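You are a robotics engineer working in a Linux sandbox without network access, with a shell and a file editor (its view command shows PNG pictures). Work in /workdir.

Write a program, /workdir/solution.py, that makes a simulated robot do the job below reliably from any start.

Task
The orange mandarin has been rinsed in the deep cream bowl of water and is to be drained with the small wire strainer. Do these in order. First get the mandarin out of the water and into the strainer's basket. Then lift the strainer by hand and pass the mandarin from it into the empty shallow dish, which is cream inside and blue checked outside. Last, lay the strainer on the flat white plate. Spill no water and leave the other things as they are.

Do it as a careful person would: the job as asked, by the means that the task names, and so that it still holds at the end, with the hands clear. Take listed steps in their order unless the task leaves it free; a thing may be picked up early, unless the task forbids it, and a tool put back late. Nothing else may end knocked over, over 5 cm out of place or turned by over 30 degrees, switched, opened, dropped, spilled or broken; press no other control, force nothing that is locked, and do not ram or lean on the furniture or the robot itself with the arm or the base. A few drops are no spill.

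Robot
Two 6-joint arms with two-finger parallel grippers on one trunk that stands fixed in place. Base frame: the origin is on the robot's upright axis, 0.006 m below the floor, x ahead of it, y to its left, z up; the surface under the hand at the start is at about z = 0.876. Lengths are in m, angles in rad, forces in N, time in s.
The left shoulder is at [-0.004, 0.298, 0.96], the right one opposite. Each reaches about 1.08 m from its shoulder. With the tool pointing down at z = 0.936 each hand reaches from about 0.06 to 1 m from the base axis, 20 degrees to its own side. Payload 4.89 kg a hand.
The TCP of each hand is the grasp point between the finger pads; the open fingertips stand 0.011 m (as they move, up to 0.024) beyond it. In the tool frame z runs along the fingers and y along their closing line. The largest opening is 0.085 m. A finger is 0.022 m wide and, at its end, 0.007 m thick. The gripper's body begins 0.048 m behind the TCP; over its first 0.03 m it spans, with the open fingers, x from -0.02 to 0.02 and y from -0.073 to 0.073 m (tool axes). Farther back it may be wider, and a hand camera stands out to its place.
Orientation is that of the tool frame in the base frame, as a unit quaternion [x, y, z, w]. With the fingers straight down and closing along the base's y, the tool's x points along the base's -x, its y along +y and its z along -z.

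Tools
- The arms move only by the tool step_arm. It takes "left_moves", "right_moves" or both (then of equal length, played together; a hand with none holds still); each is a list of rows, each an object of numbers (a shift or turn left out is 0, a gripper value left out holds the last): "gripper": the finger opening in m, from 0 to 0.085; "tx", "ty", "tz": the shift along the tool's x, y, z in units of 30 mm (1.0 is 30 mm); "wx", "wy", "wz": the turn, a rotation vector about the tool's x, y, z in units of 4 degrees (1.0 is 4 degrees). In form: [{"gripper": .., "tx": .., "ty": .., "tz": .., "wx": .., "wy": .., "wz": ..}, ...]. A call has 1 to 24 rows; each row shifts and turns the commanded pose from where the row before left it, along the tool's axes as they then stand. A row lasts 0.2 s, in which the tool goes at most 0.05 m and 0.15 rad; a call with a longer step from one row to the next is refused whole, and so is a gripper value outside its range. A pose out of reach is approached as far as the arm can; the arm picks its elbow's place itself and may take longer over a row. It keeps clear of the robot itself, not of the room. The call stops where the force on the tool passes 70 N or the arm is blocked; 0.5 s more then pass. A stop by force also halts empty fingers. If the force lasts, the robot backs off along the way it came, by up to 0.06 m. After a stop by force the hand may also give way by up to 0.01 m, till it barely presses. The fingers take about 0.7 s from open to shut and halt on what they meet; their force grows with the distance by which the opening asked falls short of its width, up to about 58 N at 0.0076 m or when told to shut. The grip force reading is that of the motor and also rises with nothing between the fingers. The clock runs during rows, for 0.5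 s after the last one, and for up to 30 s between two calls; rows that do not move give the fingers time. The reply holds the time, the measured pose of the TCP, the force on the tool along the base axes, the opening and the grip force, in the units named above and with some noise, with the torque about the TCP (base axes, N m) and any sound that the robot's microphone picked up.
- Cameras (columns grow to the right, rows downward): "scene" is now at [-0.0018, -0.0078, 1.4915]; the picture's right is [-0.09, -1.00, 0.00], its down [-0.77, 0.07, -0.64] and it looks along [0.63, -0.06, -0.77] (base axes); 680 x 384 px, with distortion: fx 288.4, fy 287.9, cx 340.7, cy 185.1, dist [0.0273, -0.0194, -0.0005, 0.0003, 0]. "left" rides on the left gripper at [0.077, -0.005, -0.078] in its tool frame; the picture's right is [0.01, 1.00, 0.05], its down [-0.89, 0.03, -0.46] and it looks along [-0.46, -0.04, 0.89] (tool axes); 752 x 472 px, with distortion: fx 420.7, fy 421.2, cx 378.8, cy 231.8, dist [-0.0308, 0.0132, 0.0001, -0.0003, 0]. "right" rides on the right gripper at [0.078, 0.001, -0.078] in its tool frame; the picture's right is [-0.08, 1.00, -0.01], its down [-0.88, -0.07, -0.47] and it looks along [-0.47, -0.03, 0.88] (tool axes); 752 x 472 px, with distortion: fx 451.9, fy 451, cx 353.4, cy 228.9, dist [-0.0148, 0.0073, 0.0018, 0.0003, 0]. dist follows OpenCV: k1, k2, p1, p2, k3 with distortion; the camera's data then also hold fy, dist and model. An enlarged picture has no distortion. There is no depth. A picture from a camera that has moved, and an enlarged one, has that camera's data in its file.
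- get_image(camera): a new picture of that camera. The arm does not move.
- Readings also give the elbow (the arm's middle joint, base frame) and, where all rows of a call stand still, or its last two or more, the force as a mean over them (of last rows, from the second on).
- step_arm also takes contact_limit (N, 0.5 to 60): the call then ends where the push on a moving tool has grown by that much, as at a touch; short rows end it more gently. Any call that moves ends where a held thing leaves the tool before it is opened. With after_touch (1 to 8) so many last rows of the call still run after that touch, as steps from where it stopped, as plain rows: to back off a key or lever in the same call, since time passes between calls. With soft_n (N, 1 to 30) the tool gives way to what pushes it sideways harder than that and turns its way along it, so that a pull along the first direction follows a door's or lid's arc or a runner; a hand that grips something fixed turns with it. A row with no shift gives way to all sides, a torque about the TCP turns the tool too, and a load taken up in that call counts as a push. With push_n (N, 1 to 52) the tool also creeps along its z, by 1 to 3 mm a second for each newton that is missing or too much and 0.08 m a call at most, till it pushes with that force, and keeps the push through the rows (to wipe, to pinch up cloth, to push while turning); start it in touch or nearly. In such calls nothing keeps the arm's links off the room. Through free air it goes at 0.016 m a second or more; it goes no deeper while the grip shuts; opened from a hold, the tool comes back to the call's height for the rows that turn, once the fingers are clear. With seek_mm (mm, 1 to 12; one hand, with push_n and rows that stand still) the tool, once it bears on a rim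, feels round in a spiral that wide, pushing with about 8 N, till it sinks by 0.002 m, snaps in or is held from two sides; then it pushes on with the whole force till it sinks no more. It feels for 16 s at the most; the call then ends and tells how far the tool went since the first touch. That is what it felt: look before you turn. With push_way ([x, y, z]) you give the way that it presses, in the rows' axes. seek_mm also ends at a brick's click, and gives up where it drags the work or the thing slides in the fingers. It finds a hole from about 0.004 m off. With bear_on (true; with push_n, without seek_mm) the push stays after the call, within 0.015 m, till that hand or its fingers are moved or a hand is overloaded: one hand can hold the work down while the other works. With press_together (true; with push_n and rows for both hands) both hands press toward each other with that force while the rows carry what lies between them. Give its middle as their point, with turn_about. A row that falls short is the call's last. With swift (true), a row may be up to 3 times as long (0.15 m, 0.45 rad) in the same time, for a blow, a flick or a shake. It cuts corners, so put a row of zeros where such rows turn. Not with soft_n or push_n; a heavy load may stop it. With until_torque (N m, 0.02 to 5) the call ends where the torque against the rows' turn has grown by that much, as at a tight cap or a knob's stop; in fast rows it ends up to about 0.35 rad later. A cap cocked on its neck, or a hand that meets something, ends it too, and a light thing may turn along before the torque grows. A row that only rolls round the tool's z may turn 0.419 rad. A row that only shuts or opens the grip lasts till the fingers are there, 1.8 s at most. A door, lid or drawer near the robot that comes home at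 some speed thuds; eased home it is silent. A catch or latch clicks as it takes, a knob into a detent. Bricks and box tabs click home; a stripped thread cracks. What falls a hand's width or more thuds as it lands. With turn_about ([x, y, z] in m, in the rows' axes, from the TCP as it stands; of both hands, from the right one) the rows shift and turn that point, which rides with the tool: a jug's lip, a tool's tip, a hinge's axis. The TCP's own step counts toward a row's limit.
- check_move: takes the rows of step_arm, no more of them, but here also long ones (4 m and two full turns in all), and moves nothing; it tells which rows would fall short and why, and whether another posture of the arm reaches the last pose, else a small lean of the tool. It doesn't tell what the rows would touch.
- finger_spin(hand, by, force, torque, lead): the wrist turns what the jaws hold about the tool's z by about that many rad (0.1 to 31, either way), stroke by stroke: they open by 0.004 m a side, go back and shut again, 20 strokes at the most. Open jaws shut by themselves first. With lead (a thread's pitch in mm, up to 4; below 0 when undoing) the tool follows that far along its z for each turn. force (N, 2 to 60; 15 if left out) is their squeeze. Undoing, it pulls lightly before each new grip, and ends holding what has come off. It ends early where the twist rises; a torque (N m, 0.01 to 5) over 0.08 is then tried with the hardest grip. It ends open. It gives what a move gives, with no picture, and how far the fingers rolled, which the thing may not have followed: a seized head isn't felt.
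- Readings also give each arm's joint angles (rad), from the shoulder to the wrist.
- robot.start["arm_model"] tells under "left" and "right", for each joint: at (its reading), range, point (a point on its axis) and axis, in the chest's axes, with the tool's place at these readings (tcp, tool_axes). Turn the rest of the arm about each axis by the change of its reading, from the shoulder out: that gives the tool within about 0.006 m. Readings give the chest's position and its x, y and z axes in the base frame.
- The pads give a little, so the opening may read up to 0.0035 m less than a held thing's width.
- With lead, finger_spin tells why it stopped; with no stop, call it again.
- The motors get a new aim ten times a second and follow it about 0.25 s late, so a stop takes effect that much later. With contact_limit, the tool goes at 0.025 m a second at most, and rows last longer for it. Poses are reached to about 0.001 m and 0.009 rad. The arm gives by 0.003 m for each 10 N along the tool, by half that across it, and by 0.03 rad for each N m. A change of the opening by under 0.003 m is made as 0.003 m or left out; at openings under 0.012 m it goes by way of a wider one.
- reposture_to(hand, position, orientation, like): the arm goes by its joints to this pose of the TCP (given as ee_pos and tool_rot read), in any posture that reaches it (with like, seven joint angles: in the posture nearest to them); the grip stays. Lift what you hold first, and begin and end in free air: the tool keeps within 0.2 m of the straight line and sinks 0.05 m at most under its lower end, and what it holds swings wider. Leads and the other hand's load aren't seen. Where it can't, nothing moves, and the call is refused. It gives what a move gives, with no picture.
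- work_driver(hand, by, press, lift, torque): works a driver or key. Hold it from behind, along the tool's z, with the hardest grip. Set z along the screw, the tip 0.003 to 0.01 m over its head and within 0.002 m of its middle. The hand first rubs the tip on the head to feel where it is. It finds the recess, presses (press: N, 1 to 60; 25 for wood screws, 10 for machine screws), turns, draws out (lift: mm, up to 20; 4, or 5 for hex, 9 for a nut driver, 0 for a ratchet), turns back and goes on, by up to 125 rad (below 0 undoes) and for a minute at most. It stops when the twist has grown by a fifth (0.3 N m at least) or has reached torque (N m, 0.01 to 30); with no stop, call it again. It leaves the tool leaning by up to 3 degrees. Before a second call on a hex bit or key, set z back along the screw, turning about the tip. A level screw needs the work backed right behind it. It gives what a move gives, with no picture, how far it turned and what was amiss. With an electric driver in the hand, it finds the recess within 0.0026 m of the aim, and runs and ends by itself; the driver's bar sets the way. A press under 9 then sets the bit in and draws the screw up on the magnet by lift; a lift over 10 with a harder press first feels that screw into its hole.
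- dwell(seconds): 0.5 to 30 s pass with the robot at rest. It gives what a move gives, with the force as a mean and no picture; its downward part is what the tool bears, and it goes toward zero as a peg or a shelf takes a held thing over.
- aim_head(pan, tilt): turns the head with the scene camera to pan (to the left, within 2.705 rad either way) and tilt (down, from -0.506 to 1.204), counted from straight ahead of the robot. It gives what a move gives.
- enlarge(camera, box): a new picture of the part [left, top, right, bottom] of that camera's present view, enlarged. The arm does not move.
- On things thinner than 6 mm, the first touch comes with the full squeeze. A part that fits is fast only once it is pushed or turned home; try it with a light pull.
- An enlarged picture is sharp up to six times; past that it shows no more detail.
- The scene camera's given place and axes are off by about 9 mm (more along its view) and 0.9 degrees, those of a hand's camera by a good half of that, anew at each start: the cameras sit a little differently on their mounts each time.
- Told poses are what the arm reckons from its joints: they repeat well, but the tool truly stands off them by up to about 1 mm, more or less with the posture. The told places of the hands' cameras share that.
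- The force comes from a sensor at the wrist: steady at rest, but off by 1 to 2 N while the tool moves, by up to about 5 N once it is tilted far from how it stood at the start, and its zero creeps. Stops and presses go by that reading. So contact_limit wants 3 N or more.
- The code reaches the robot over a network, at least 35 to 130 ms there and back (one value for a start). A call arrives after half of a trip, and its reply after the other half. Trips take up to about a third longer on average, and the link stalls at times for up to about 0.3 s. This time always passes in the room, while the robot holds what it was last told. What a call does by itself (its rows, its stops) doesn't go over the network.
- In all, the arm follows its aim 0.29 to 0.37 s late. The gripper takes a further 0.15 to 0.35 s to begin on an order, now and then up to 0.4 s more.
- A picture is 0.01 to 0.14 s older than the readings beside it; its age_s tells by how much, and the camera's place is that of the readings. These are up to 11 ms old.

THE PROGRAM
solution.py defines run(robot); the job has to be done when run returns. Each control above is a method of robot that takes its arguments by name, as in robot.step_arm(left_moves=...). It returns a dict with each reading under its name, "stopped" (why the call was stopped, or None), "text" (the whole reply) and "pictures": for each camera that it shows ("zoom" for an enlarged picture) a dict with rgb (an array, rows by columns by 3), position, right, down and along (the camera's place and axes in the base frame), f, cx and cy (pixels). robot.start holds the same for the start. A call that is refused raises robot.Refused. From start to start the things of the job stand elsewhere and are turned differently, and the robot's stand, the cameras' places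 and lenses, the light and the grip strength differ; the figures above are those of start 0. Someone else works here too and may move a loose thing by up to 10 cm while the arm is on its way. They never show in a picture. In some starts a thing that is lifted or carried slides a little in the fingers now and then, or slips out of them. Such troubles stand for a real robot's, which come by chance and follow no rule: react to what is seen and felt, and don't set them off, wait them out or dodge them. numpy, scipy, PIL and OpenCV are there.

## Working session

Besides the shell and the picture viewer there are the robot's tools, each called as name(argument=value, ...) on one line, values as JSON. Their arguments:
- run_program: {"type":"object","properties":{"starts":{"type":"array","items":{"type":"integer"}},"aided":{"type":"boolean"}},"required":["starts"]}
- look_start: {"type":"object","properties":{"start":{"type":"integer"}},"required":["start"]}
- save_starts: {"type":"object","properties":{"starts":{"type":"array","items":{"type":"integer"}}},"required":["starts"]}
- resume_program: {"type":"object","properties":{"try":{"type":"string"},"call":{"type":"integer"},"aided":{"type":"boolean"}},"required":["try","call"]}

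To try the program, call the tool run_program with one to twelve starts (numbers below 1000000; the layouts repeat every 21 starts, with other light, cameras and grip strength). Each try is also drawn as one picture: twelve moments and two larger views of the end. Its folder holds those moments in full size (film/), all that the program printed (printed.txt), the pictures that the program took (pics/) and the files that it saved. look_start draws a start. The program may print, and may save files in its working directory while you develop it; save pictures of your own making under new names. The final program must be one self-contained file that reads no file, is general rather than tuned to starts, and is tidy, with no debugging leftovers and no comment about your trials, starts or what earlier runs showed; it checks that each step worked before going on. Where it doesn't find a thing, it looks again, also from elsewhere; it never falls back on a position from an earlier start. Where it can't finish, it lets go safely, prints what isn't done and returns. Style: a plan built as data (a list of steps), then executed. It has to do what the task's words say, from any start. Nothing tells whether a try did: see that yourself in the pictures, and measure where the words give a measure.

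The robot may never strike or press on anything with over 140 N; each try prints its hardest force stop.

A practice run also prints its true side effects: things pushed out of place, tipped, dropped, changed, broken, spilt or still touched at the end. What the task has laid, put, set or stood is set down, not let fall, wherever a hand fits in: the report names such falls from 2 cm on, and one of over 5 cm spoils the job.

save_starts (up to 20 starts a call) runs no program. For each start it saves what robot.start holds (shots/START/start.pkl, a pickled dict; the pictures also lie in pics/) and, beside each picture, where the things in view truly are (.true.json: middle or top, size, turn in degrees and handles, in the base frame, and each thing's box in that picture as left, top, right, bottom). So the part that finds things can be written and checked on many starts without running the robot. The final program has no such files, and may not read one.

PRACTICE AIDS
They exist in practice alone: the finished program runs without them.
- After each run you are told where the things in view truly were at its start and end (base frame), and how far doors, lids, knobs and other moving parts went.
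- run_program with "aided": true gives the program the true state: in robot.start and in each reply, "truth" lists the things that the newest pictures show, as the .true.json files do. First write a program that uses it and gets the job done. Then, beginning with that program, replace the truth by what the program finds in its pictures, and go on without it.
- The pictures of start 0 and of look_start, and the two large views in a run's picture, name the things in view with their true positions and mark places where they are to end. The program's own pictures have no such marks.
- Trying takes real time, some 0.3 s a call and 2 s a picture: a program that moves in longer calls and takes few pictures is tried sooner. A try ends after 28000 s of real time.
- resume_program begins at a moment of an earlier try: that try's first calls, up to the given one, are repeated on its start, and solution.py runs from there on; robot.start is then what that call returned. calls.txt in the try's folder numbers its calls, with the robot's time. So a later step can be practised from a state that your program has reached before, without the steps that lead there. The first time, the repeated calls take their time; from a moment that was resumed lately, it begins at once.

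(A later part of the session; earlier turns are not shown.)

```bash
        looming = (top == self.UNKNOWN) * np.clip((0.3 - points[:, 2]) / 0.2, 0, 1)
        return float(touching.sum() + 0.1 * looming.sum())


E
cat > p5_hand.py <<'E'
# ---------------------------------------------------------------- arms

Pace = namedtuple("Pace", "stride swing")  # shift and turn per row
BRISK, CAREFUL, SLOW, CREEP = Pace(0.04, 0.13), Pace(0.022, 0.09), Pace(0.005, 0.04), Pace(0.0012, 0.02)
FINGERS_DOWN = turn(np.pi * Y)
PARKING = {"left": (0.38, 0.48), "right": (0.36, -0.62)}
Load = namedtuple("Load", "name pose body")  # what a hand holds, its pose in the tool's frame, and its hull


class Setback(Exception):
    """A step didn't go as planned; the plan may take it up again."""


class Link:
    """The robot with its latest readings."""

    def __init__(self, robot):
        self.robot = robot
        self.readings = dict(robot.start)

    def call(self, control, **arguments):
        try:
            reply = getattr(self.robot, control)(**arguments)
        except self.robot.Refused as refusal:
            raise Setback(f"{control} was refused: {refusal}") from refusal
        self.readings.update(reply)
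        return reply

    def picture(self, camera, box=None):
        if box is None:
            return self.call("get_image", camera=camera)["pictures"][camera]
        return self.call("enlarge", camera=camera, box=[int(value) for value in box])["pictures"]["zoom"]


class Arm:
    """Closed-form geometry of an arm with its elbow up and its wrist as at the start."""

    MAX_ROLL = 2.9

    def __init__(self, model, chest):
        points, axes = np.array(model["point"]), np.array(model["axis"])

        def span(a, b):
            return np.linalg.norm(np.cross(points[b] - points[a], axes[1]))

        self.base = points[0] + chest
        self.offset = (points[5] - points[0]) @ axes[1]
        self.stretch = span(1, 3) + span(3, 4)
        self.neck = (points[6] - points[5]) @ axes[5]
        self.hand = np.linalg.norm(points[5] + self.neck * axes[5] - model["tcp"])

    def posture(self, tool):
        """Strain (infinite out of reach), roll of the last joint, and the places of the three wrist joints."""
        pointing = tool[:3, 2]
        wrist = place(tool) - self.hand * pointing
        out = wrist - self.base
        bearing = np.arctan2(out[1], out[0]) - np.arcsin(self.offset / max(np.hypot(*out[:2]), 0.2))
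        across = np.array([-np.sin(bearing), np.cos(bearing), 0])
        ahead = unit(np.cross(pointing, across))
        knuckle = wrist - abs(self.neck) * ahead
        forearm = knuckle - self.offset * across
        roll = np.arctan2(tool[:3, 1] @ ahead, -tool[:3, 0] @ ahead)
        slack = self.stretch - np.linalg.norm(forearm - self.base)
        sideways = abs(pointing @ across)
        if slack < 0.012 or np.hypot(*out[:2]) < 0.24 or sideways > 0.9 or abs(roll) > self.MAX_ROLL:
            strain = np.inf
        else:
            strain = 2 * max(0, 1 - slack / 0.1) ** 2 + sideways ** 4 + (roll / self.MAX_ROLL) ** 8 + 0.02 * roll ** 2
        return strain, roll, np.array([wrist, knuckle, forearm])

    def strain(self, poses):
        """The worst strain along a way; infinite if the last joint would have to jump."""
        strains, rolls, _ = zip(*map(self.posture, poses))
        return np.inf if np.abs(np.diff(rolls)).max(initial=0) > np.pi else max(strains)

    def route(self, start, goal, height):
        """Poses up, across at that height or above, and down, turning the way that the joints allow."""
        a, b = (shift(z=max(0, height - pose[2, 3])) @ pose for pose in (start, goal))
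        twist = (b @ inverse(a))[:2, :2]
        short = np.arctan2(twist[1, 0] - twist[0, 1], twist[0, 0] + twist[1, 1])
        steps = np.linspace(0, 1, 31)[1:]
        early, late = np.minimum(2 * steps, 1), np.maximum(2 * steps - 1, 0)
        for yaw in (short, short - np.copysign(2 * np.pi, short)):
            tilt = turn_between(turn(yaw * Z) @ a, b)
            for moved, turned in ((steps, steps), (late, early), (early, late)):
                across = [make_pose(place(a) + m * (place(b) - place(a)), (turn(t * yaw * Z) @ a @ turn(t * tilt))[:3, :3])
                          for m, t in zip(moved, turned)]
                if np.isfinite(self.strain(across + [goal])):
                    return [a] + across + [goal]
        raise Setback("the arm has no way to that pose")


class Hand:
    def __init__(self, link, side):
        self.link, self.side = link, side
        self.arm = Arm(link.readings["arm_model"][side], np.array(link.readings["chest position"]))
        self.load = None
        self.correction = np.eye(4)
        view = View(link.picture(side))
        self.mount = inverse(self.tool) @ view.camera
        top_ray = view.rays([(view.centre[0], 0)])[0] @ self.tool[:3, :3]
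        past_fingers = unit(np.array([0.011, self.mount[1, 3], 0.011]) - place(self.mount))
        self.gaze = unit(top_ray + past_fingers)

    @property
    def tool(self):
        readings = self.link.readings
        return make_pose(readings[self.side + "_ee_pos"], Rotation.from_quat(readings[self.side + "_tool_rot"]).as_matrix())

    @property
    def opening(self):
        return self.link.readings[self.side + "_grip_width"]

    @property
    def squeeze(self):
        return self.link.readings[self.side + "_grasp_force"]

    def hull(self):
        """Points of the hand and its load, in the tool's frame."""
        held = [transform(self.load.pose, self.load.body)] if self.load else []
        return np.concatenate(hand_parts(self.opening) + held)

    def view(self):
        view = View(self.link.picture(self.side), self.correction)
        for part in hand_parts(self.opening)[:4]:
            view.hide(view.project(transform(self.tool, part)))
        return view

    def calibrate(self):
        """Correct the camera's told pose by the open fingers; tells whether they were clearly seen."""
        view = View(self.link.picture(self.side))
        error, support = mounting_error(view, self.tool)
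        self.mount = error @ inverse(self.tool) @ view.camera
        self.correction = inverse(view.camera) @ self.tool @ self.mount
        return support > 0.85

    def play(self, rows, **options):
        for i in range(0, len(rows), 24):
            stopped = self.link.call("step_arm", **{self.side + "_moves": rows[i:i + 24]}, **options)["stopped"]
            if stopped:
                return stopped
        return None

    def set_opening(self, opening):
        self.play([{"gripper": float(np.clip(opening, 0, 0.085))}])

    def follow(self, poses, pace, **options):
        """Go through the poses, easing in and out; returns why the robot stopped early, or None."""
        poses = [self.tool, *poses]
        legs = [(place(b) - place(a), turn_between(a, b)) for a, b in zip(poses, poses[1:])]
        marks = np.cumsum([0] + [max(np.linalg.norm(way) / pace.stride, np.linalg.norm(spin) / pace.swing, 1e-6)
                                 for way, spin in legs])
        ramp = [0.25, 0.6] if pace.stride > SLOW.stride else []
        progress = np.cumsum(ramp + [1] * int(marks[-1] + 1 - 2 * sum(ramp)) + ramp[::-1])
        rows, before = [], poses[0]
        for where in np.interp(progress / progress[-1] * marks[-1], marks, np.arange(len(poses))):
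            i = min(int(where), len(legs) - 1)
            pose = shift(*legs[i][0] * (where - i)) @ poses[i] @ turn(legs[i][1] * (where - i))
            values = [*place(inverse(before) @ pose) / 0.03, *turn_between(before, pose) / (4 * DEG)]
            rows.append(dict(zip(("tx", "ty", "tz", "wx", "wy", "wz"), map(float, values))))
            before = pose
        return self.play(rows, **options)

    def move(self, poses, pace, **options):
        """Like follow, for ways on which nothing should be met."""
        stopped = self.follow(poses, pace, **options)
        if stopped:
            raise Setback(stopped)
        if np.linalg.norm(place(self.tool) - place(poses[-1])) > 0.012:
            raise Setback(f"the {self.side} hand fell short")

    def lower_to_touch(self, pose):
        """Creep toward the pose; tells whether something was touched on the way."""
        return self.follow([pose], CREEP, contact_limit=3) is not None


E
sed -i 's/self.camera = correction @ self.camera/self.camera = self.camera @ correction/' p3_view.py
cat > p6_job.py <<'E'
# ---------------------------------------------------------------- the job

ROUGH_LEVEL = 0.87      # the counter's height is only roughly known until it has been touched
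HEADROOM = 0.115        # hands and loads cross the counter at this height, above the mugs
GRIP_POINT = np.array([-0.072, 0, -0.001])
HANDLE_OPENING, FRUIT_OPENING = 0.04, 0.077
COMPASS = np.arange(0, 360, 15) * DEG

# hover is where the hand takes its last look, way the tool poses of the action itself.
Option = namedtuple("Option", "cost hand hover way")


def cheapest(options, what):
    best = min(options, key=lambda option: option.cost, default=None)
    if best is None or not np.isfinite(best.cost):
        raise Setback(f"{what} is out of reach")
    return best


def least_cost(options):
    return min((option.cost for option in options), default=np.inf)


def handle_grasp(lean, skew=0.0):
    """Tool pose in the strainer's frame: across the handle, leaning toward its end, the camera over the basket."""
    depth = 0.011 + 0.006 * abs(np.sin(lean))
    return (shift(*GRIP_POINT) @ turn(HANDLE_SLOPE * Y) @ turn(skew * Z) @ turn(-lean * Y) @ turn(np.pi * X)
            @ shift(z=-depth))


class Job:
    def __init__(self, robot):
        self.link = Link(robot)
        self.hands = [Hand(self.link, side) for side in HANDS]
        self.hand = self.hands[0]
        self.level = ROUGH_LEVEL
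        self.clutter = Clutter()
        self.things = {}
        self.mandarin_in = None
        self.fruit_radius = FRUIT_RADIUS

    # ---- moving

    def cross(self, hand, goal):
        hull = hand.hull()
        hang = -min((hull @ pose[2, :3]).min() for pose in (hand.tool, goal))
        near = apart(place(hand.tool), place(goal)) < 0.025 and np.linalg.norm(turn_between(hand.tool, goal)) < 0.3
        way = [goal] if near else hand.arm.route(hand.tool, goal, self.level + HEADROOM + hang)
        hand.move(way, CAREFUL if hand.load else BRISK)

    def park(self, hand):
        goal = shift(*PARKING[hand.side], ROUGH_LEVEL + 0.33) @ FINGERS_DOWN
        if np.linalg.norm(place(hand.tool) - place(goal)) > 0.02:
            self.cross(hand, goal)

    def go(self, hand, goal):
        """Take a hand to a pose, with the other one out of its way."""
        for other in self.hands:
            if other is not hand:
                self.park(other)
        self.hand = hand
        self.cross(hand, goal)

    def rise(self, height, pace=CAREFUL):
        self.hand.move([shift(z=height) @ self.hand.tool], pace)

    def rate(self, hand, hover, way, hull, heights, extra=0.0):
        """An option with its cost: the arm's strain, and how hand and wrist crowd other things."""
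        cost = hand.arm.strain([shift(z=0.07) @ hover, hover, *way]) + extra
        if np.isfinite(cost):
            for pose in way[::4] + way[-1:]:
                wrists = hand.arm.posture(pose)[2][:, None] + circle(0.045, 4)[:, 0] - 0.06 * Z
                points = np.concatenate([transform(pose, hull), wrists.reshape(-1, 3)])
                cost += self.clutter.risk(heights, points - self.level * Z) / (len(way[::4]) + 1)
        return Option(cost, hand, hover, way)

    # ---- looking

    def viewpoint(self, hands, point, distance):
        options = []
        for hand in hands:
            bearing = np.arctan2(*(point - hand.arm.base)[1::-1])
            for yaw, lean in itertools.product(COMPASS[::2], np.array([0, 15, 30]) * DEG):
                facing = turn(bearing * Z) @ turn(-lean * Y) @ turn(yaw * Z) @ FINGERS_DOWN
                pose = shift(*point) @ facing @ shift(*-place(hand.mount) - distance * hand.gaze)
                effort = 0.2 * np.linalg.norm(turn_between(hand.tool, pose)) + apart(place(hand.tool), place(pose))
                beyond = 20 * max(0, pose[0, 3] - 0.7)
                options.append(Option(hand.arm.strain([pose]) + effort + beyond + lean, hand, pose, []))
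        return cheapest(options, "the viewpoint")

    def note_mandarin(self, sighting):
        """Work out from a sighting what the mandarin lies in, and where."""
        rests = [(name, place(self.things[name]) + (FRUIT_HALF_HEIGHT + vessel.floor - vessel.height) * Z,
                  vessel.radius - 0.015) for name, vessel in VESSELS.items() if name in self.things]
        if "strainer" in self.things:
            rests.insert(0, ("strainer", transform(self.things["strainer"], FRUIT_SEAT), 0.016))
        self.mandarin_in, height = next(
            ((name, rest[2]) for name, rest, room in rests if apart(sighting.at_height(rest[2]), rest) < room),
            (None, self.level + FRUIT_HALF_HEIGHT))
        self.things["mandarin"] = shift(*sighting.at_height(height))
        self.fruit_radius = sighting.radius_at(sighting.at_height(height))

    def spot(self, view, name, anywhere=False):
        """Look for a thing in a picture, near its last place or anywhere; tells whether it was found."""
        guess = None if anywhere else self.things.get(name)
        region = WORK_AREA if guess is None else around(place(guess), 0.14)
        if name == "mandarin":
            sighting = find_mandarin(view, self.level + 0.035)
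            if sighting:
                self.note_mandarin(sighting)
            return sighting is not None
        sightings, clear = orange_sightings(view), view.clear.copy()
        for sighting in sightings:
            view.hide(sighting.hull)
        if name == "strainer":
            fit = find_strainer(view, region, self.level, guess)
        else:
            fit = find_vessel(view, name, region, self.level, guess)
        view.clear = clear
        if fit:
            self.things[name] = fit.pose
        return fit is not None

    def head_views(self, first_y=0.0):
        """Enlarged pictures of overlapping parts of the counter, beginning nearest to first_y."""
        whole = View(self.link.picture("scene"))
        self.clutter.add(whole, self.level)
        for middle in sorted((-0.3, 0.03, 0.36), key=lambda y: abs(y - first_y)):
            corners = whole.project(list(itertools.product((0.3, 1.0), (middle - 0.3, middle + 0.3), [self.level])))
            box = [*np.maximum(corners.min(0), 0), *np.minimum(corners.max(0), np.array(whole.rgb.shape[1::-1]) - 1)]
            yield View(self.link.picture("scene", box))

    def search_views(self, name):
        """Pictures from ever other places: the head's, the head's past parked arms, then the hands' from above."""
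        last_y = self.things[name][1, 3] if name in self.things else 0.0
        yield from self.head_views(last_y)
        if self.hand.load:
            for aside in (-0.12, 0.24):
                self.cross(self.hand, shift(-0.03, aside if self.hand.side == "right" else -aside, 0.06) @ self.hand.tool)
                yield self.hand_view()
                yield from self.head_views(last_y)
            return
        self.park(self.hand)
        yield from self.head_views(last_y)
        for x, y in sorted(itertools.product((0.48, 0.76), (-0.35, 0.0, 0.35)), key=lambda p: abs(p[1] - last_y)):
            option = self.viewpoint(self.hands, np.array([x, y, self.level]), 0.45)
            self.go(option.hand, option.hover)
            yield self.hand_view()

    def search(self, name):
        if not any(self.spot(view, name, anywhere=True) for view in self.search_views(name)):
            self.things.pop(name, None)
            raise Setback(f"the {name} is nowhere to be seen")

    def hand_view(self):
        view = self.hand.view()
        if self.holding("strainer"):
            self.measure_strainer_grip(view)
            view.hide(view.project(transform(self.hand.tool @ self.hand.load.pose, BASKET_BODY)))
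        elif self.holding("mandarin"):
            self.measure_fruit_grip(view)
        return view

    def inspect(self, name, hands=None):
        """Measure a thing from above with an empty hand; returns the picture."""
        for _ in range(4):
            if name not in self.things:
                self.search(name)
            target = transform(self.things[name], -0.045 * X if name == "strainer" else 0 * X)
            option = self.viewpoint(hands or self.hands, target, 0.36 if name == "plate" else 0.31)
            self.go(option.hand, option.hover)
            view, before = self.hand_view(), place(self.things[name])
            self.clutter.add(view, self.level)
            if not self.spot(view, name):
                self.search(name)
            elif apart(before, place(self.things[name])) < 0.06:
                return view
        raise Setback(f"the {name} can't be made out from above")

    def still_there(self, name):
        """Whether a new picture from the hand confirms a thing's place; None if it doesn't show the thing."""
        view, before = self.hand_view(), self.things[name]
        if name == "mandarin" and self.mandarin_in:
            self.spot(view, self.mandarin_in)
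        if not self.spot(view, name):
            return None
        now = self.things[name]
        return bool(apart(place(before), place(now)) < 0.007 and abs(wrap(heading(now) - heading(before))) < 8 * DEG)

    def close_in(self, name, options):
        """Hover at the best option for a thing, following the thing if it has moved; returns that option."""
        for _ in range(5):
            rated = options()
            best = cheapest(rated, f"the {name}")
            self.go(best.hand, best.hover)
            confirmed = self.still_there(name)
            if confirmed:
                return cheapest([options()[[option is best for option in rated].index(True)]], f"the {name}")
            if confirmed is None:
                self.rise(0.1)
                if not self.spot(self.hand_view(), name):
                    self.search(name)
        raise Setback(f"the {name} isn't where it was seen")

    # ---- what the hand holds

    def holding(self, name):
        return self.hand.load is not None and self.hand.load.name == name

    def lost(self, name):
        self.things[name] = self.hand.tool @ self.hand.load.pose
        self.hand.load = None
        return Setback(f"the {name} is no longer in the hand")

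    def measure_fruit_grip(self, view):
        hand = self.hand
        if hand.squeeze < 1.0 and not self.shows_orange(view, place(hand.tool @ hand.load.pose)):
            raise self.lost("mandarin")
        for sighting in orange_sightings(view):
            middle = transform(inverse(hand.tool), sighting.origin + sighting.ray * 0.97 * self.fruit_radius / sighting.sine)
            if np.linalg.norm(middle - place(hand.load.pose)) < 0.025:
                hand.load = hand.load._replace(pose=make_pose(middle * [1, 0, 1], hand.load.pose[:3, :3]))

    def measure_strainer_grip(self, view):
        """Between flat pads the handle can only slide and pitch; see how it sits now."""
        hand = self.hand
        if hand.opening < 0.004:
            raise self.lost("strainer")
        guess = hand.tool @ hand.load.pose @ shift(*GRIP_POINT)
        spread = (0.008, 0.001, 0.004, 0.03, 0.12, 0.03, 0.005)
        fits = []
        for slide, pitch in itertools.product((0, 0.01, -0.01), (0, 0.2)):
            fits.append(fit_outline(view, STRAINER - GRIP_POINT, guess @ shift(slide) @ turn(pitch * Y), spread))
            if fits[0].support > 0.85:
                break
        fit = best_fit(fits)
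        if fit:
            hand.load = hand.load._replace(pose=inverse(hand.tool) @ fit.pose @ shift(*-GRIP_POINT))

    @staticmethod
    def shows_orange(view, centre):
        """Whether the picture is orange where a mandarin at that place would be; None if it is out of view."""
        pixels = view.project(centre + np.concatenate([circle(r, 12)[:, 0] for r in (0.008, 0.016, 0.024)])
                              @ view.camera[:3, :3].T)
        shown = view.shows(pixels)
        return bool(view.sample(view.orange, pixels)[shown].mean() > 0.4) if shown.sum() > 1 else None

    # ---- ways of doing each thing

    def fruit_grasps(self, hand):
        centre, heights = place(self.things["mandarin"]), self.clutter.heights(self.things)
        bearing = np.arctan2(*(centre - hand.arm.base)[1::-1])
        hull, options = np.concatenate(hand_parts(FRUIT_OPENING)), []
        if self.mandarin_in:
            off_middle = (centre - place(self.things[self.mandarin_in]))[:2]
            heights[self.clutter.distances(centre) < 0.085] = 0
        for yaw, lean in itertools.product(COMPASS, (0, 12 * DEG)):
            grasp = shift(*centre) @ turn(bearing * Z) @ turn(-lean * Y) @ turn(yaw * Z) @ FINGERS_DOWN @ shift(z=-0.008)
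            to_wall = 100 * abs(grasp[:2, 1] @ off_middle) if self.mandarin_in else 0
            options.append(self.rate(hand, grasp @ shift(z=-0.085), [grasp], hull, heights, 8 * lean + to_wall))
        return options

    def seatings(self, hand, middle):
        """Ways to set the mandarin, held at middle in the tool's frame, into the basket."""
        strainer, heights = self.things["strainer"], self.clutter.heights(self.things)
        over_rim = max(FRUIT_SEAT[2], fingertip_reach(2 * FRUIT_RADIUS) - middle[2] + 0.003)
        upright = np.cross(Z, strainer[2, :3])
        hull, options = np.concatenate(hand_parts(FRUIT_OPENING)), []
        for yaw, share in itertools.product(COMPASS, (0, 1)):
            seat = (strainer @ shift(z=over_rim) @ turn(share * upright) @ turn(yaw * Z) @ FINGERS_DOWN @ shift(*-middle))
            askew = (0.5 + 2 * share) * np.sin(yaw) ** 2 + share
            options.append(self.rate(hand, shift(z=0.05) @ seat @ shift(-0.02), [seat], hull, heights, askew))
        return options

    def handle_grasps(self, hand, leans, favourite):
        strainer, heights = self.things["strainer"], self.clutter.heights(self.things)
        unrolled = strainer @ turn(-np.arctan2(strainer[2, 1], strainer[2, 2]) * X)
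        hull, options = np.concatenate(hand_parts(HANDLE_OPENING)), []
        for lean, skew in itertools.product(leans, (0, -8, 8, -16, 16)):
            grasp = unrolled @ handle_grasp(lean * DEG, skew * DEG)
            options.append(self.rate(hand, grasp @ shift(z=-0.06), [grasp], hull, heights,
                                     0.05 * abs(lean - favourite) + 0.25 * abs(skew)))
        return options

    def pourings(self, hand, grip):
        """Ways to tip the basket over its nose, skimming the dish's floor, with the strainer held at grip."""
        dish, heights = VESSELS["dish"], self.clutter.heights(self.things)
        centre = place(self.things["dish"]) - dish.height * Z
        heights[self.clutter.distances(centre) < dish.radius + 0.008] = 0
        hull = np.concatenate(hand_parts(0.018) + [transform(grip, STRAINER_BODY)])
        way = []
        for tilt in np.arange(20, 81, 5) * DEG:
            tool = shift(-0.014) @ turn(tilt * Y) @ inverse(grip)
            points = transform(tool, hull)
            surface = np.interp(np.hypot(points[:, 0], points[:, 1]), (0.033, dish.radius), (dish.floor, dish.height))
            way.append(shift(z=(surface - points[:, 2]).max() + 0.004) @ tool)
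        hover = shift(0.01, 0, HEADROOM + 0.037) @ inverse(grip)
        return [self.rate(hand, spin @ hover, [spin @ pose for pose in way], hull, heights)
                for spin in (shift(*centre) @ turn(yaw * Z) for yaw in COMPASS)]

    def layings(self, hand, grip):
        """Ways to lay the strainer across the plate: the basket in its hollow, the handle on its rim."""
        plate, heights = VESSELS["plate"], self.clutter.heights(self.things)
        centre = place(self.things["plate"]) + (plate.floor - plate.height) * Z
        heights[self.clutter.distances(centre) < plate.radius + 0.015] = 0
        hull = np.concatenate(hand_parts(HANDLE_OPENING) + [transform(grip, STRAINER_BODY)])
        rests = [shift(*centre) @ turn(yaw * Z) @ shift(0.04, 0, 0.038) @ turn(-9.5 * DEG * Y) @ inverse(grip)
                 for yaw in COMPASS]
        return [self.rate(hand, shift(z=0.11) @ rest, [rest], hull, heights) for rest in rests]

    def nearest_turn(self, options):
        """Favour the options that the loaded hand reaches with little turning."""
        roll = self.hand.arm.posture(self.hand.tool)[1]
        return [o._replace(cost=o.cost + 0.15 * abs(self.hand.arm.posture(o.hover)[1] - roll)) for o in options]

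    # ---- handling the strainer

    def grip_handle(self, options):
        self.hand.set_opening(HANDLE_OPENING)
        option = self.close_in("strainer", options)
        hand, grasp = option.hand, option.way[0]
        hand.move([grasp @ shift(z=-0.04), grasp], SLOW, contact_limit=5)
        if not self.still_there("strainer"):
            raise Setback("the handle isn't between the fingers")
        hand.play([{"gripper": float(opening)} for opening in np.arange(HANDLE_OPENING - 0.004, 0.013, -0.004)])
        hand.set_opening(0)
        if not 0.008 < hand.opening < 0.026:
            raise Setback("the fingers missed the handle")
        held = inverse(hand.tool) @ self.things.pop("strainer") @ shift(*GRIP_POINT)
        pitch = np.arctan2(held[2, 0], held[0, 0])
        squared = shift(held[0, 3], 0, held[2, 3]) @ turn(np.pi * X) @ turn(pitch * Y) @ shift(*-GRIP_POINT)
        hand.load = Load("strainer", squared, STRAINER_BODY)
        self.rise(0.025, SLOW)

    def put_strainer(self, rest):
        hand = self.hand
        hand.move([shift(z=0.035) @ rest], CAREFUL)
        if not hand.follow([shift(z=0.008) @ rest], SLOW, contact_limit=4):
            hand.lower_to_touch(shift(z=-0.006) @ rest)
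        self.things["strainer"], hand.load = hand.tool @ hand.load.pose, None
        self.let_go(HANDLE_OPENING)

    def let_go(self, opening):
        hand = self.hand
        hand.play([{"gripper": float(value)} for value in np.arange(hand.opening + 0.003, opening, 0.004)])
        hand.set_opening(opening)
        hand.move([hand.tool @ shift(z=-0.03)], SLOW)
        self.rise(0.05)

    def put_strainer_on_counter(self, taker):
        """Set the strainer down on a bare stretch where the taker can grasp it."""
        hand, grip = self.hand, self.hand.load.pose
        self.clutter.add(View(self.link.picture("scene")), self.level)
        heights = self.clutter.heights(self.things)
        room = ndimage.distance_transform_edt(heights == 0) * Clutter.STEP
        heights = ndimage.maximum_filter(heights, 13)
        hull = np.concatenate(hand_parts(HANDLE_OPENING) + [transform(grip, STRAINER_BODY)])
        spots = sorted(self.clutter.cells[::8, ::8][room[::8, ::8] > 0.07], key=lambda p: apart(p, (0.5, -0.05)))
        options = []
        for spot, yaw in itertools.product(spots[:20], COMPASS[::2]):
            lying = shift(*spot[:2], self.level) @ turn(yaw * Z) @ shift(0.045) @ STRAINER_LYING
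            rest, regrasp = lying @ inverse(grip), lying @ handle_grasp(10 * DEG)
            onward = taker.arm.strain([shift(z=0.13) @ regrasp, regrasp])
            options.append(self.rate(hand, shift(z=0.11) @ rest, [rest], hull, heights, 2 * onward))
        option = cheapest(self.nearest_turn(options), "a bare stretch of the counter")
        self.go(hand, option.hover)
        self.hand_view()
        self.put_strainer(option.way[0] @ grip @ inverse(hand.load.pose))

    # ---- the steps

    def get_ready(self):
        self.link.call("aim_head", pan=0.0, tilt=0.82)
        for hand in self.hands:
            hand.set_opening(0.085)
            self.park(hand)
            for _ in range(3):
                if hand.calibrate():
                    break
                hand.move([shift(0.02, -0.15 * hand.tool[1, 3], -0.03) @ hand.tool], BRISK)
            else:
                raise Setback(f"the {hand.side} camera doesn't show the fingers clearly")

    def survey(self):
        missing = ["strainer", "dish", "bowl", "plate", "mandarin"]
        for view in self.head_views(-0.3):
            missing = [name for name in missing if not self.spot(view, name, anywhere=True)]
        for name in missing:
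            self.search(name)

    def touch_counter(self):
        heights = self.clutter.heights({name: self.things[name] for name in VESSELS})
        room = ndimage.distance_transform_edt(np.pad(heights == 0, 1))[1:-1, 1:-1] * Clutter.STEP
        merit = np.minimum(room, 0.13) - 0.1 * self.clutter.distances(place(self.things["bowl"]))
        spot = self.clutter.cells[np.unravel_index(merit.argmax(), merit.shape)]
        pose = shift(*spot[:2], ROUGH_LEVEL + fingertip_reach(0.018)) @ FINGERS_DOWN
        hand = min(self.hands, key=lambda h: apart(h.arm.base, spot))
        hand.set_opening(0.018)
        self.go(hand, shift(z=0.06) @ pose)
        hand.move([shift(z=0.025) @ pose], SLOW, contact_limit=4)
        if not hand.lower_to_touch(shift(z=-0.03) @ pose):
            raise Setback("the counter wasn't felt")
        level = hand.tool[2, 3] - fingertip_reach(hand.opening)
        self.things = {name: shift(z=level - self.level) @ pose for name, pose in self.things.items()}
        self.level = level
        self.rise(0.06)

    def mandarin_in_basket(self):
        view = self.inspect("strainer")
        return self.spot(view, "mandarin") and self.mandarin_in == "strainer"

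    def take_mandarin(self):
        def whole_cost(hand):
            return least_cost(self.fruit_grasps(hand)) + least_cost(self.seatings(hand, 0.008 * Z))

        hand = min(self.hands, key=whole_cost)
        hand.set_opening(FRUIT_OPENING)
        view = self.inspect("mandarin", [hand])
        for name in ("bowl", "dish", "mandarin"):
            self.spot(view, name)
        grasp = self.close_in("mandarin", lambda: self.fruit_grasps(hand)).way[0]
        hand.move([grasp @ shift(z=-0.06), grasp], SLOW, contact_limit=5)
        for opening in np.arange(2 * FRUIT_RADIUS + 0.0055, 0.038, -0.003):
            hand.set_opening(opening)
            if hand.squeeze > 4:
                break
        else:
            raise Setback("the fingers missed the mandarin")
        hand.load = Load("mandarin", inverse(hand.tool) @ self.things.pop("mandarin"), FRUIT_BODY)
        self.rise(0.06, SLOW)

    def mandarin_in_hand(self):
        self.hand_view()
        return self.holding("mandarin")

    def seat_mandarin(self):
        hand = self.hand
        seat = self.close_in("strainer", lambda: self.nearest_turn(self.seatings(hand, place(hand.load.pose)))).way[0]
        hand.move([shift(z=0.035) @ seat, shift(z=0.016) @ seat], SLOW, contact_limit=4)
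        if self.still_there("strainer") is False:
            raise Setback("the basket isn't under the mandarin")
        hand.lower_to_touch(seat)
        self.things["mandarin"], hand.load = shift(*place(hand.tool @ hand.load.pose)), None
        self.let_go(FRUIT_OPENING)

    def lift_strainer(self):
        def grasps(hand):
            return self.handle_grasps(hand, (25, 30, 35, 40), 35)

        def whole_cost(hand):
            best = min(grasps(hand), key=lambda option: option.cost)
            grip = inverse(best.way[0]) @ self.things["strainer"]
            return best.cost + least_cost(self.pourings(hand, grip)) + min(least_cost(self.layings(hand, grip)), 5)

        hand = min(self.hands, key=whole_cost)
        if hand is not self.hand:
            self.inspect("strainer", [hand])
        self.grip_handle(lambda: grasps(hand))

    def mandarin_in_lifted_basket(self):
        view = self.hand.view()
        self.measure_strainer_grip(view)
        seat = transform(self.hand.tool @ self.hand.load.pose, FRUIT_SEAT)
        seen = self.shows_orange(view, seat)
        return self.shows_orange(View(self.link.picture("scene")), seat) if seen is None else seen

    def tip_mandarin(self):
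        hand = self.hand
        way = self.close_in("dish", lambda: self.nearest_turn(self.pourings(hand, hand.load.pose))).way
        if not self.mandarin_in_lifted_basket():
            raise Setback("the mandarin has left the basket on the way")
        hover = hand.tool
        hand.move([shift(z=0.03) @ way[0]], Pace(0.012, 0.06))
        hand.move(way, Pace(0.005, 0.025), contact_limit=8)
        hand.move([shift(z=0.05) @ way[-1]], Pace(0.012, 0.06))
        hand.move([hover], CAREFUL)

    def mandarin_in_dish(self):
        return self.spot(self.hand_view(), "mandarin") and self.mandarin_in == "dish" or any(
            self.spot(view, "mandarin") and self.mandarin_in == "dish" for view in self.head_views(self.things["dish"][1, 3]))

    def strainer_can_reach_plate(self):
        return self.holding("strainer") and least_cost(self.layings(self.hand, self.hand.load.pose)) < (
            np.inf if self.hand is self.plate_hand() else 3)

    def plate_hand(self):
        return min(self.hands, key=lambda hand: apart(hand.arm.base, place(self.things["plate"])))

    def change_hands(self):
        taker = self.plate_hand()
        if self.holding("strainer"):
            self.put_strainer_on_counter(taker)
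        self.inspect("strainer", [taker])
        self.grip_handle(lambda: self.handle_grasps(taker, (-10, 0, 10, 20, 30), 20))

    def lay_strainer(self):
        hand = self.hand
        self.put_strainer(self.close_in("plate", lambda: self.nearest_turn(self.layings(hand, hand.load.pose))).way[0])

    def strainer_on_plate(self):
        view = self.inspect("plate")
        return self.spot(view, "strainer") and apart(
            transform(self.things["strainer"], -0.04 * X), place(self.things["plate"])) < 0.04

    def withdraw(self):
        for hand in self.hands:
            self.park(hand)

    def free_hands(self):
        pass


# ---------------------------------------------------------------- the plan

# act does a step and check tells whether it worked; after a setback the plan goes on at the step named by retry.
Step = namedtuple("Step", "name act check retry skip_if", defaults=(None, None, None))

PLAN = [
    Step("get ready", Job.get_ready),
    Step("find the things", Job.survey),
    Step("feel the counter", Job.touch_counter),
    Step("take the mandarin", Job.take_mandarin, Job.mandarin_in_hand, skip_if=Job.mandarin_in_basket),
    Step("set it in the basket", Job.seat_mandarin, Job.mandarin_in_basket),
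    Step("lift the strainer", Job.lift_strainer, Job.mandarin_in_lifted_basket),
    Step("tip", Job.tip_mandarin, Job.mandarin_in_dish),
    Step("change hands", Job.change_hands, Job.strainer_can_reach_plate, skip_if=Job.strainer_can_reach_plate),
    Step("lay", Job.lay_strainer, Job.strainer_on_plate),
    Step("withdraw", Job.withdraw),
]


def run(robot):
    job = Job(robot)
    for step in PLAN:
        print("step:", step.name)
        try:
            if step.skip_if and step.skip_if(job):
                continue
            step.act(job)
            if step.check and not step.check(job):
                raise Setback("check failed")
        except Setback as setback:
            print("SETBACK", step.name, setback)
            return
    print("done")
E
cat > dbg.py <<'E'


# ======== development logging
import builtins as _b, pickle as _pk, time as _tm, traceback as _tb
_log = open("log.txt", "w"); _T = {}; _pics = []; _short = []
_KEYS = {"mandarin": "mandarin", "tea strainer": "strainer", "checked dish": "dish", "side plate": "plate", "cereal bowl": "bowl"}
def print(*a):
    _b.print(*a, file=_log, flush=True)
    s = " ".join(map(str, a))
    if not s.startswith((" ", "step")): _short.append(s[:130])
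def _f(v, k=1e3): return "[" + " ".join("%.1f" % (x * k) for x in v) + "]"
_call = Link.call
def _c(self, control, **kw):
    r = _call(self, control, **kw); self.n = getattr(self, "n", 0) + 1
    for t in r.get("truth") or []:
        n = _KEYS.get(t["name"])
        if n:
            o = _T.get(n)
            if o is None or np.abs(np.subtract(o["centre"], t["centre"])).max() > 0.0015 or abs(o["tilt"] - t["tilt"]) > 1:
                print("      truth", n, t["centre"], "yaw", t["yaw"], "tilt", t["tilt"])
            _T[n] = t
    if control == "step_arm":
        h = "left" if "left_moves" in kw else "right"
        print("    #%d t%.0f %s rows %d" % (self.n, r["t"], h, len(kw[h + "_moves"])), r[h + "_ee_pos"], "w", r[h + "_grip_width"], r[h + "_grasp_force"], "F", r[h + "_force"], "q6", r[h + "_joint angles"][-1], (r["stopped"] or "")[:90], *[l for l in r["text"].split("\n") if "sound" in l or "heard" in l or "thud" in l])
    for p in (r.get("pictures") or {}).values():
        _pics.append(dict(p, n=self.n, cam=kw.get("camera"), read={k: v for k, v in self.readings.items() if k not in ("pictures", "truth", "arm_model")}, T=dict(_T)))
        print("    #%d pic %d %s" % (self.n, len(_pics) - 1, kw.get("camera")))
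    return r
Link.call = _c
_bf = best_fit; _last = [None]
def best_fit(fits):
    _last[0] = [(round(f.support, 2), round(float(f.scale), 2)) for f in fits]; return _bf(fits)
_spot = Job.spot
def _s(self, view, name, *a, **k):
    _last[0] = None; ok = _spot(self, view, name, *a, **k); e = ""
    if ok:
        P = self.things[name]; c = transform(P, [-0.0475, 0, -0.0035]) if name == "strainer" else place(P)
        e = _f(c) + (" err " + _f(c - _T[name]["centre"]) if name in _T else "")
        if name == "strainer": e += " ypr " + _f(Rotation.from_matrix(P[:3, :3]).as_euler("ZYX"), 1 / DEG)
        if name == "mandarin": e += " in %s r %.1f" % (self.mandarin_in, self.fruit_radius * 1e3)
    print("  spot", name, ok, e, _last[0]); return ok
Job.spot = _s
def _wrapgrip(fn):
    def w(self, view):
        _last[0] = None; r = fn(self, view); L = self.hand.load; P = self.hand.tool @ L.pose
        c = transform(P, [-0.0475, 0, -0.0035]) if L.name == "strainer" else place(P)
        print("  grip", L.name, _f(place(L.pose)), _f(Rotation.from_matrix((turn(np.pi * X) @ L.pose)[:3, :3]).as_euler("YZX"), 1 / DEG) if L.name == "strainer" else "", "err " + _f(c - _T[L.name]["centre"]) if L.name in _T else "", _last[0]); return r
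    return w
Job.measure_fruit_grip = _wrapgrip(Job.measure_fruit_grip); Job.measure_strainer_grip = _wrapgrip(Job.measure_strainer_grip)
_ch = cheapest
def cheapest(options, what):
    o = _ch(options, what); print("  choose", what, o.hand.side, "%.2f" % o.cost, "of", sum(np.isfinite(x.cost) for x in options)); return o
_run = run
def run(robot):
    t0 = _tm.process_time()
    try: _run(robot)
    except Exception: print("CRASH", _tb.format_exc()); _b.print(_tb.format_exc()[-600:])
    finally:
        for p in _pics: p["rgb"] = cv2.imencode(".png", np.ascontiguousarray(p["rgb"]))[1]
        _pk.dump(_pics, open("pics.pkl", "wb")); _b.print(" | ".join(_short)[-700:], "| cpu %.0f pics %d" % (_tm.process_time() - t0, len(_pics)))
E
cat > build.sh <<'E'
cd /workdir/dev; cat p1_geom.py p2_shapes.py p3_view.py p4_find.py p5_hand.py p6_job.py > V.py
if [ "$1" = final ]; then cp V.py ../solution.py; else cat V.py dbg.py > ../solution.py; fi; python3 -c "import V"
E
bash build.sh
```

```text
(no output)
```

run_program(starts=[0,11], aided=true)

```text
start 0: the program ran to its end; ended at 122 s after 68 calls; force stops 0; side effects: strainer is still touched; picture: runs/008_start0/film.png
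truly, at the start (base frame, m): mandarin middle [0.522, 0.158, 0.907], turned -112.0 degrees; tea strainer middle [0.492, -0.244, 0.9], turned 100.0 degrees; checked dish middle [0.45, 0.006, 0.891], turned 119.0 degrees; side plate middle [0.885, 0.234, 0.886], turned -120.0 degrees; sponge middle [0.639, -0.53, 0.892]; enamel mug middle [0.68, -0.111, 0.916], turned -171.0 degrees; milk pan middle [0.773, -0.453, 0.924], turned 85.0 degrees; cereal bowl middle [0.522, 0.158, 0.91], turned -112.0 degrees; linen drawer middle [0.518, -0.287, 0.746], slid to 0.0 (shut 0.0, open 0.36); main switch middle [0.914, -0.406, 0.945], turned to 48.0 degrees (shut 0.0, open 48.0); water pump switch middle [0.909, -0.451, 0.945], turned to 48.0 degrees (shut 0.0, open 48.0); enamel mug middle [0.669, 0.007, 0.916], turned 168.0 degrees; fridge switch middle [0.904, -0.496, 0.945], turned to 48.0 degrees (shut 0.0, open 48.0)
truly, at the end (base frame, m): mandarin middle [0.454, -0.001, 0.932], turned 154.0 degrees; tea strainer middle [0.466, -0.048, 0.938], turned 105.0 degrees; checked dish middle [0.45, 0.008, 0.891], turned 119.0 degrees; side plate middle [0.885, 0.234, 0.886], turned -120.0 degrees; enamel mug middle [0.68, -0.111, 0.916], turned -171.0 degrees; enamel mug middle [0.669, 0.007, 0.916], turned 168.0 degrees; cereal bowl middle [0.524, 0.16, 0.91], turned -112.0 degrees; linen drawer middle [0.518, -0.287, 0.746], slid to 0.0 (shut 0.0, open 0.36); tea bag middle [0.703, 0.133, 0.879]; tea bag middle [0.713, 0.197, 0.879]
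truly, parts that move: linen drawer slides from 0 (shut) to 360 (open) mm: 0 at the start, 0 to 0 on the way, 0 at the end; main switch turns from 0 (shut) to 48 (open) degrees: 48 at the start, 48 to 48 on the way, 48 at the end; water pump switch turns from 0 (shut) to 48 (open) degrees: 48 at the start, 48 to 48 on the way, 48 at the end; fridge switch turns from 0 (shut) to 48 (open) degrees: 48 at the start, 48 to 48 on the way, 48 at the end; aisle light switch turns from 0 (shut) to 48 (open) degrees: -0 at the start, -0 to -0 on the way, -0 at the end; utensil drawer slides from 0 (shut) to 360 (open) mm: 0 at the start, 0 to 0 on the way, 0 at the end
SETBACK tip stopped in row 7 (right hand): the force on the tool changed by as much as was asked; the commanded pose now lies on t | cpu 11 pics 25

start 11: the program ran to its end; ended at 53 s after 30 calls; force stops 0; side effects: bowl is still touched; picture: runs/008_start11/film.png
truly, at the start (base frame, m): mandarin middle [0.583, 0.182, 0.894], turned -77.0 degrees; tea strainer middle [0.512, -0.178, 0.887], turned -77.0 degrees; checked dish middle [0.506, 0.024, 0.878], turned 87.0 degrees; side plate middle [0.892, 0.24, 0.873], turned -37.0 degrees; cereal bowl middle [0.583, 0.182, 0.897], turned -77.0 degrees; enamel mug middle [0.708, 0.047, 0.903], turned 141.0 degrees; tea bag middle [0.728, 0.157, 0.866]; enamel mug middle [0.723, -0.128, 0.903], turned -140.0 degrees; tea bag middle [0.735, 0.221, 0.866]; linen drawer middle [0.559, -0.27, 0.734], slid to 0.0 (shut 0.0, open 0.36); kettle lid middle [0.923, -0.22, 0.976], turned 153.0 degrees; sugar bowl lid middle [0.886, 0.016, 0.937], turned -108.0 degrees
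truly, at the end (base frame, m): mandarin middle [0.583, 0.182, 0.894], turned -77.0 degrees; tea strainer middle [0.512, -0.178, 0.887], turned -77.0 degrees; checked dish middle [0.506, 0.024, 0.878], turned 87.0 degrees; side plate middle [0.892, 0.24, 0.873], turned -37.0 degrees; cereal bowl middle [0.583, 0.182, 0.897], turned -77.0 degrees; tea bag middle [0.728, 0.157, 0.866]; tea bag middle [0.735, 0.221, 0.866]; enamel mug middle [0.708, 0.047, 0.903], turned 141.0 degrees; utensil drawer middle [0.609, 0.404, 0.734], slid to 0.0 (shut 0.0, open 0.36); enamel mug middle [0.723, -0.128, 0.903], turned -140.0 degrees; sugar bowl middle [0.886, 0.016, 0.895], turned -108.0 degrees; sugar bowl lid middle [0.886, 0.016, 0.937], turned -108.0 degrees; draining board middle [0.605, -0.711, 0.868], turned -94.0 degrees; tea tin middle [1.023, 0.091, 0.917], turned -86.0 degrees
truly, parts that move: linen drawer slides from 0 (shut) to 360 (open) mm: 0 at the start, 0 to 0 on the way, 0 at the end; utensil drawer slides from 0 (shut) to 360 (open) mm: 0 at the start, 0 to 0 on the way, 0 at the end
SETBACK take the mandarin stopped in row 18 (left hand): the force on the tool changed by as much as was asked; the commanded pose | cpu 8 pics 13
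```

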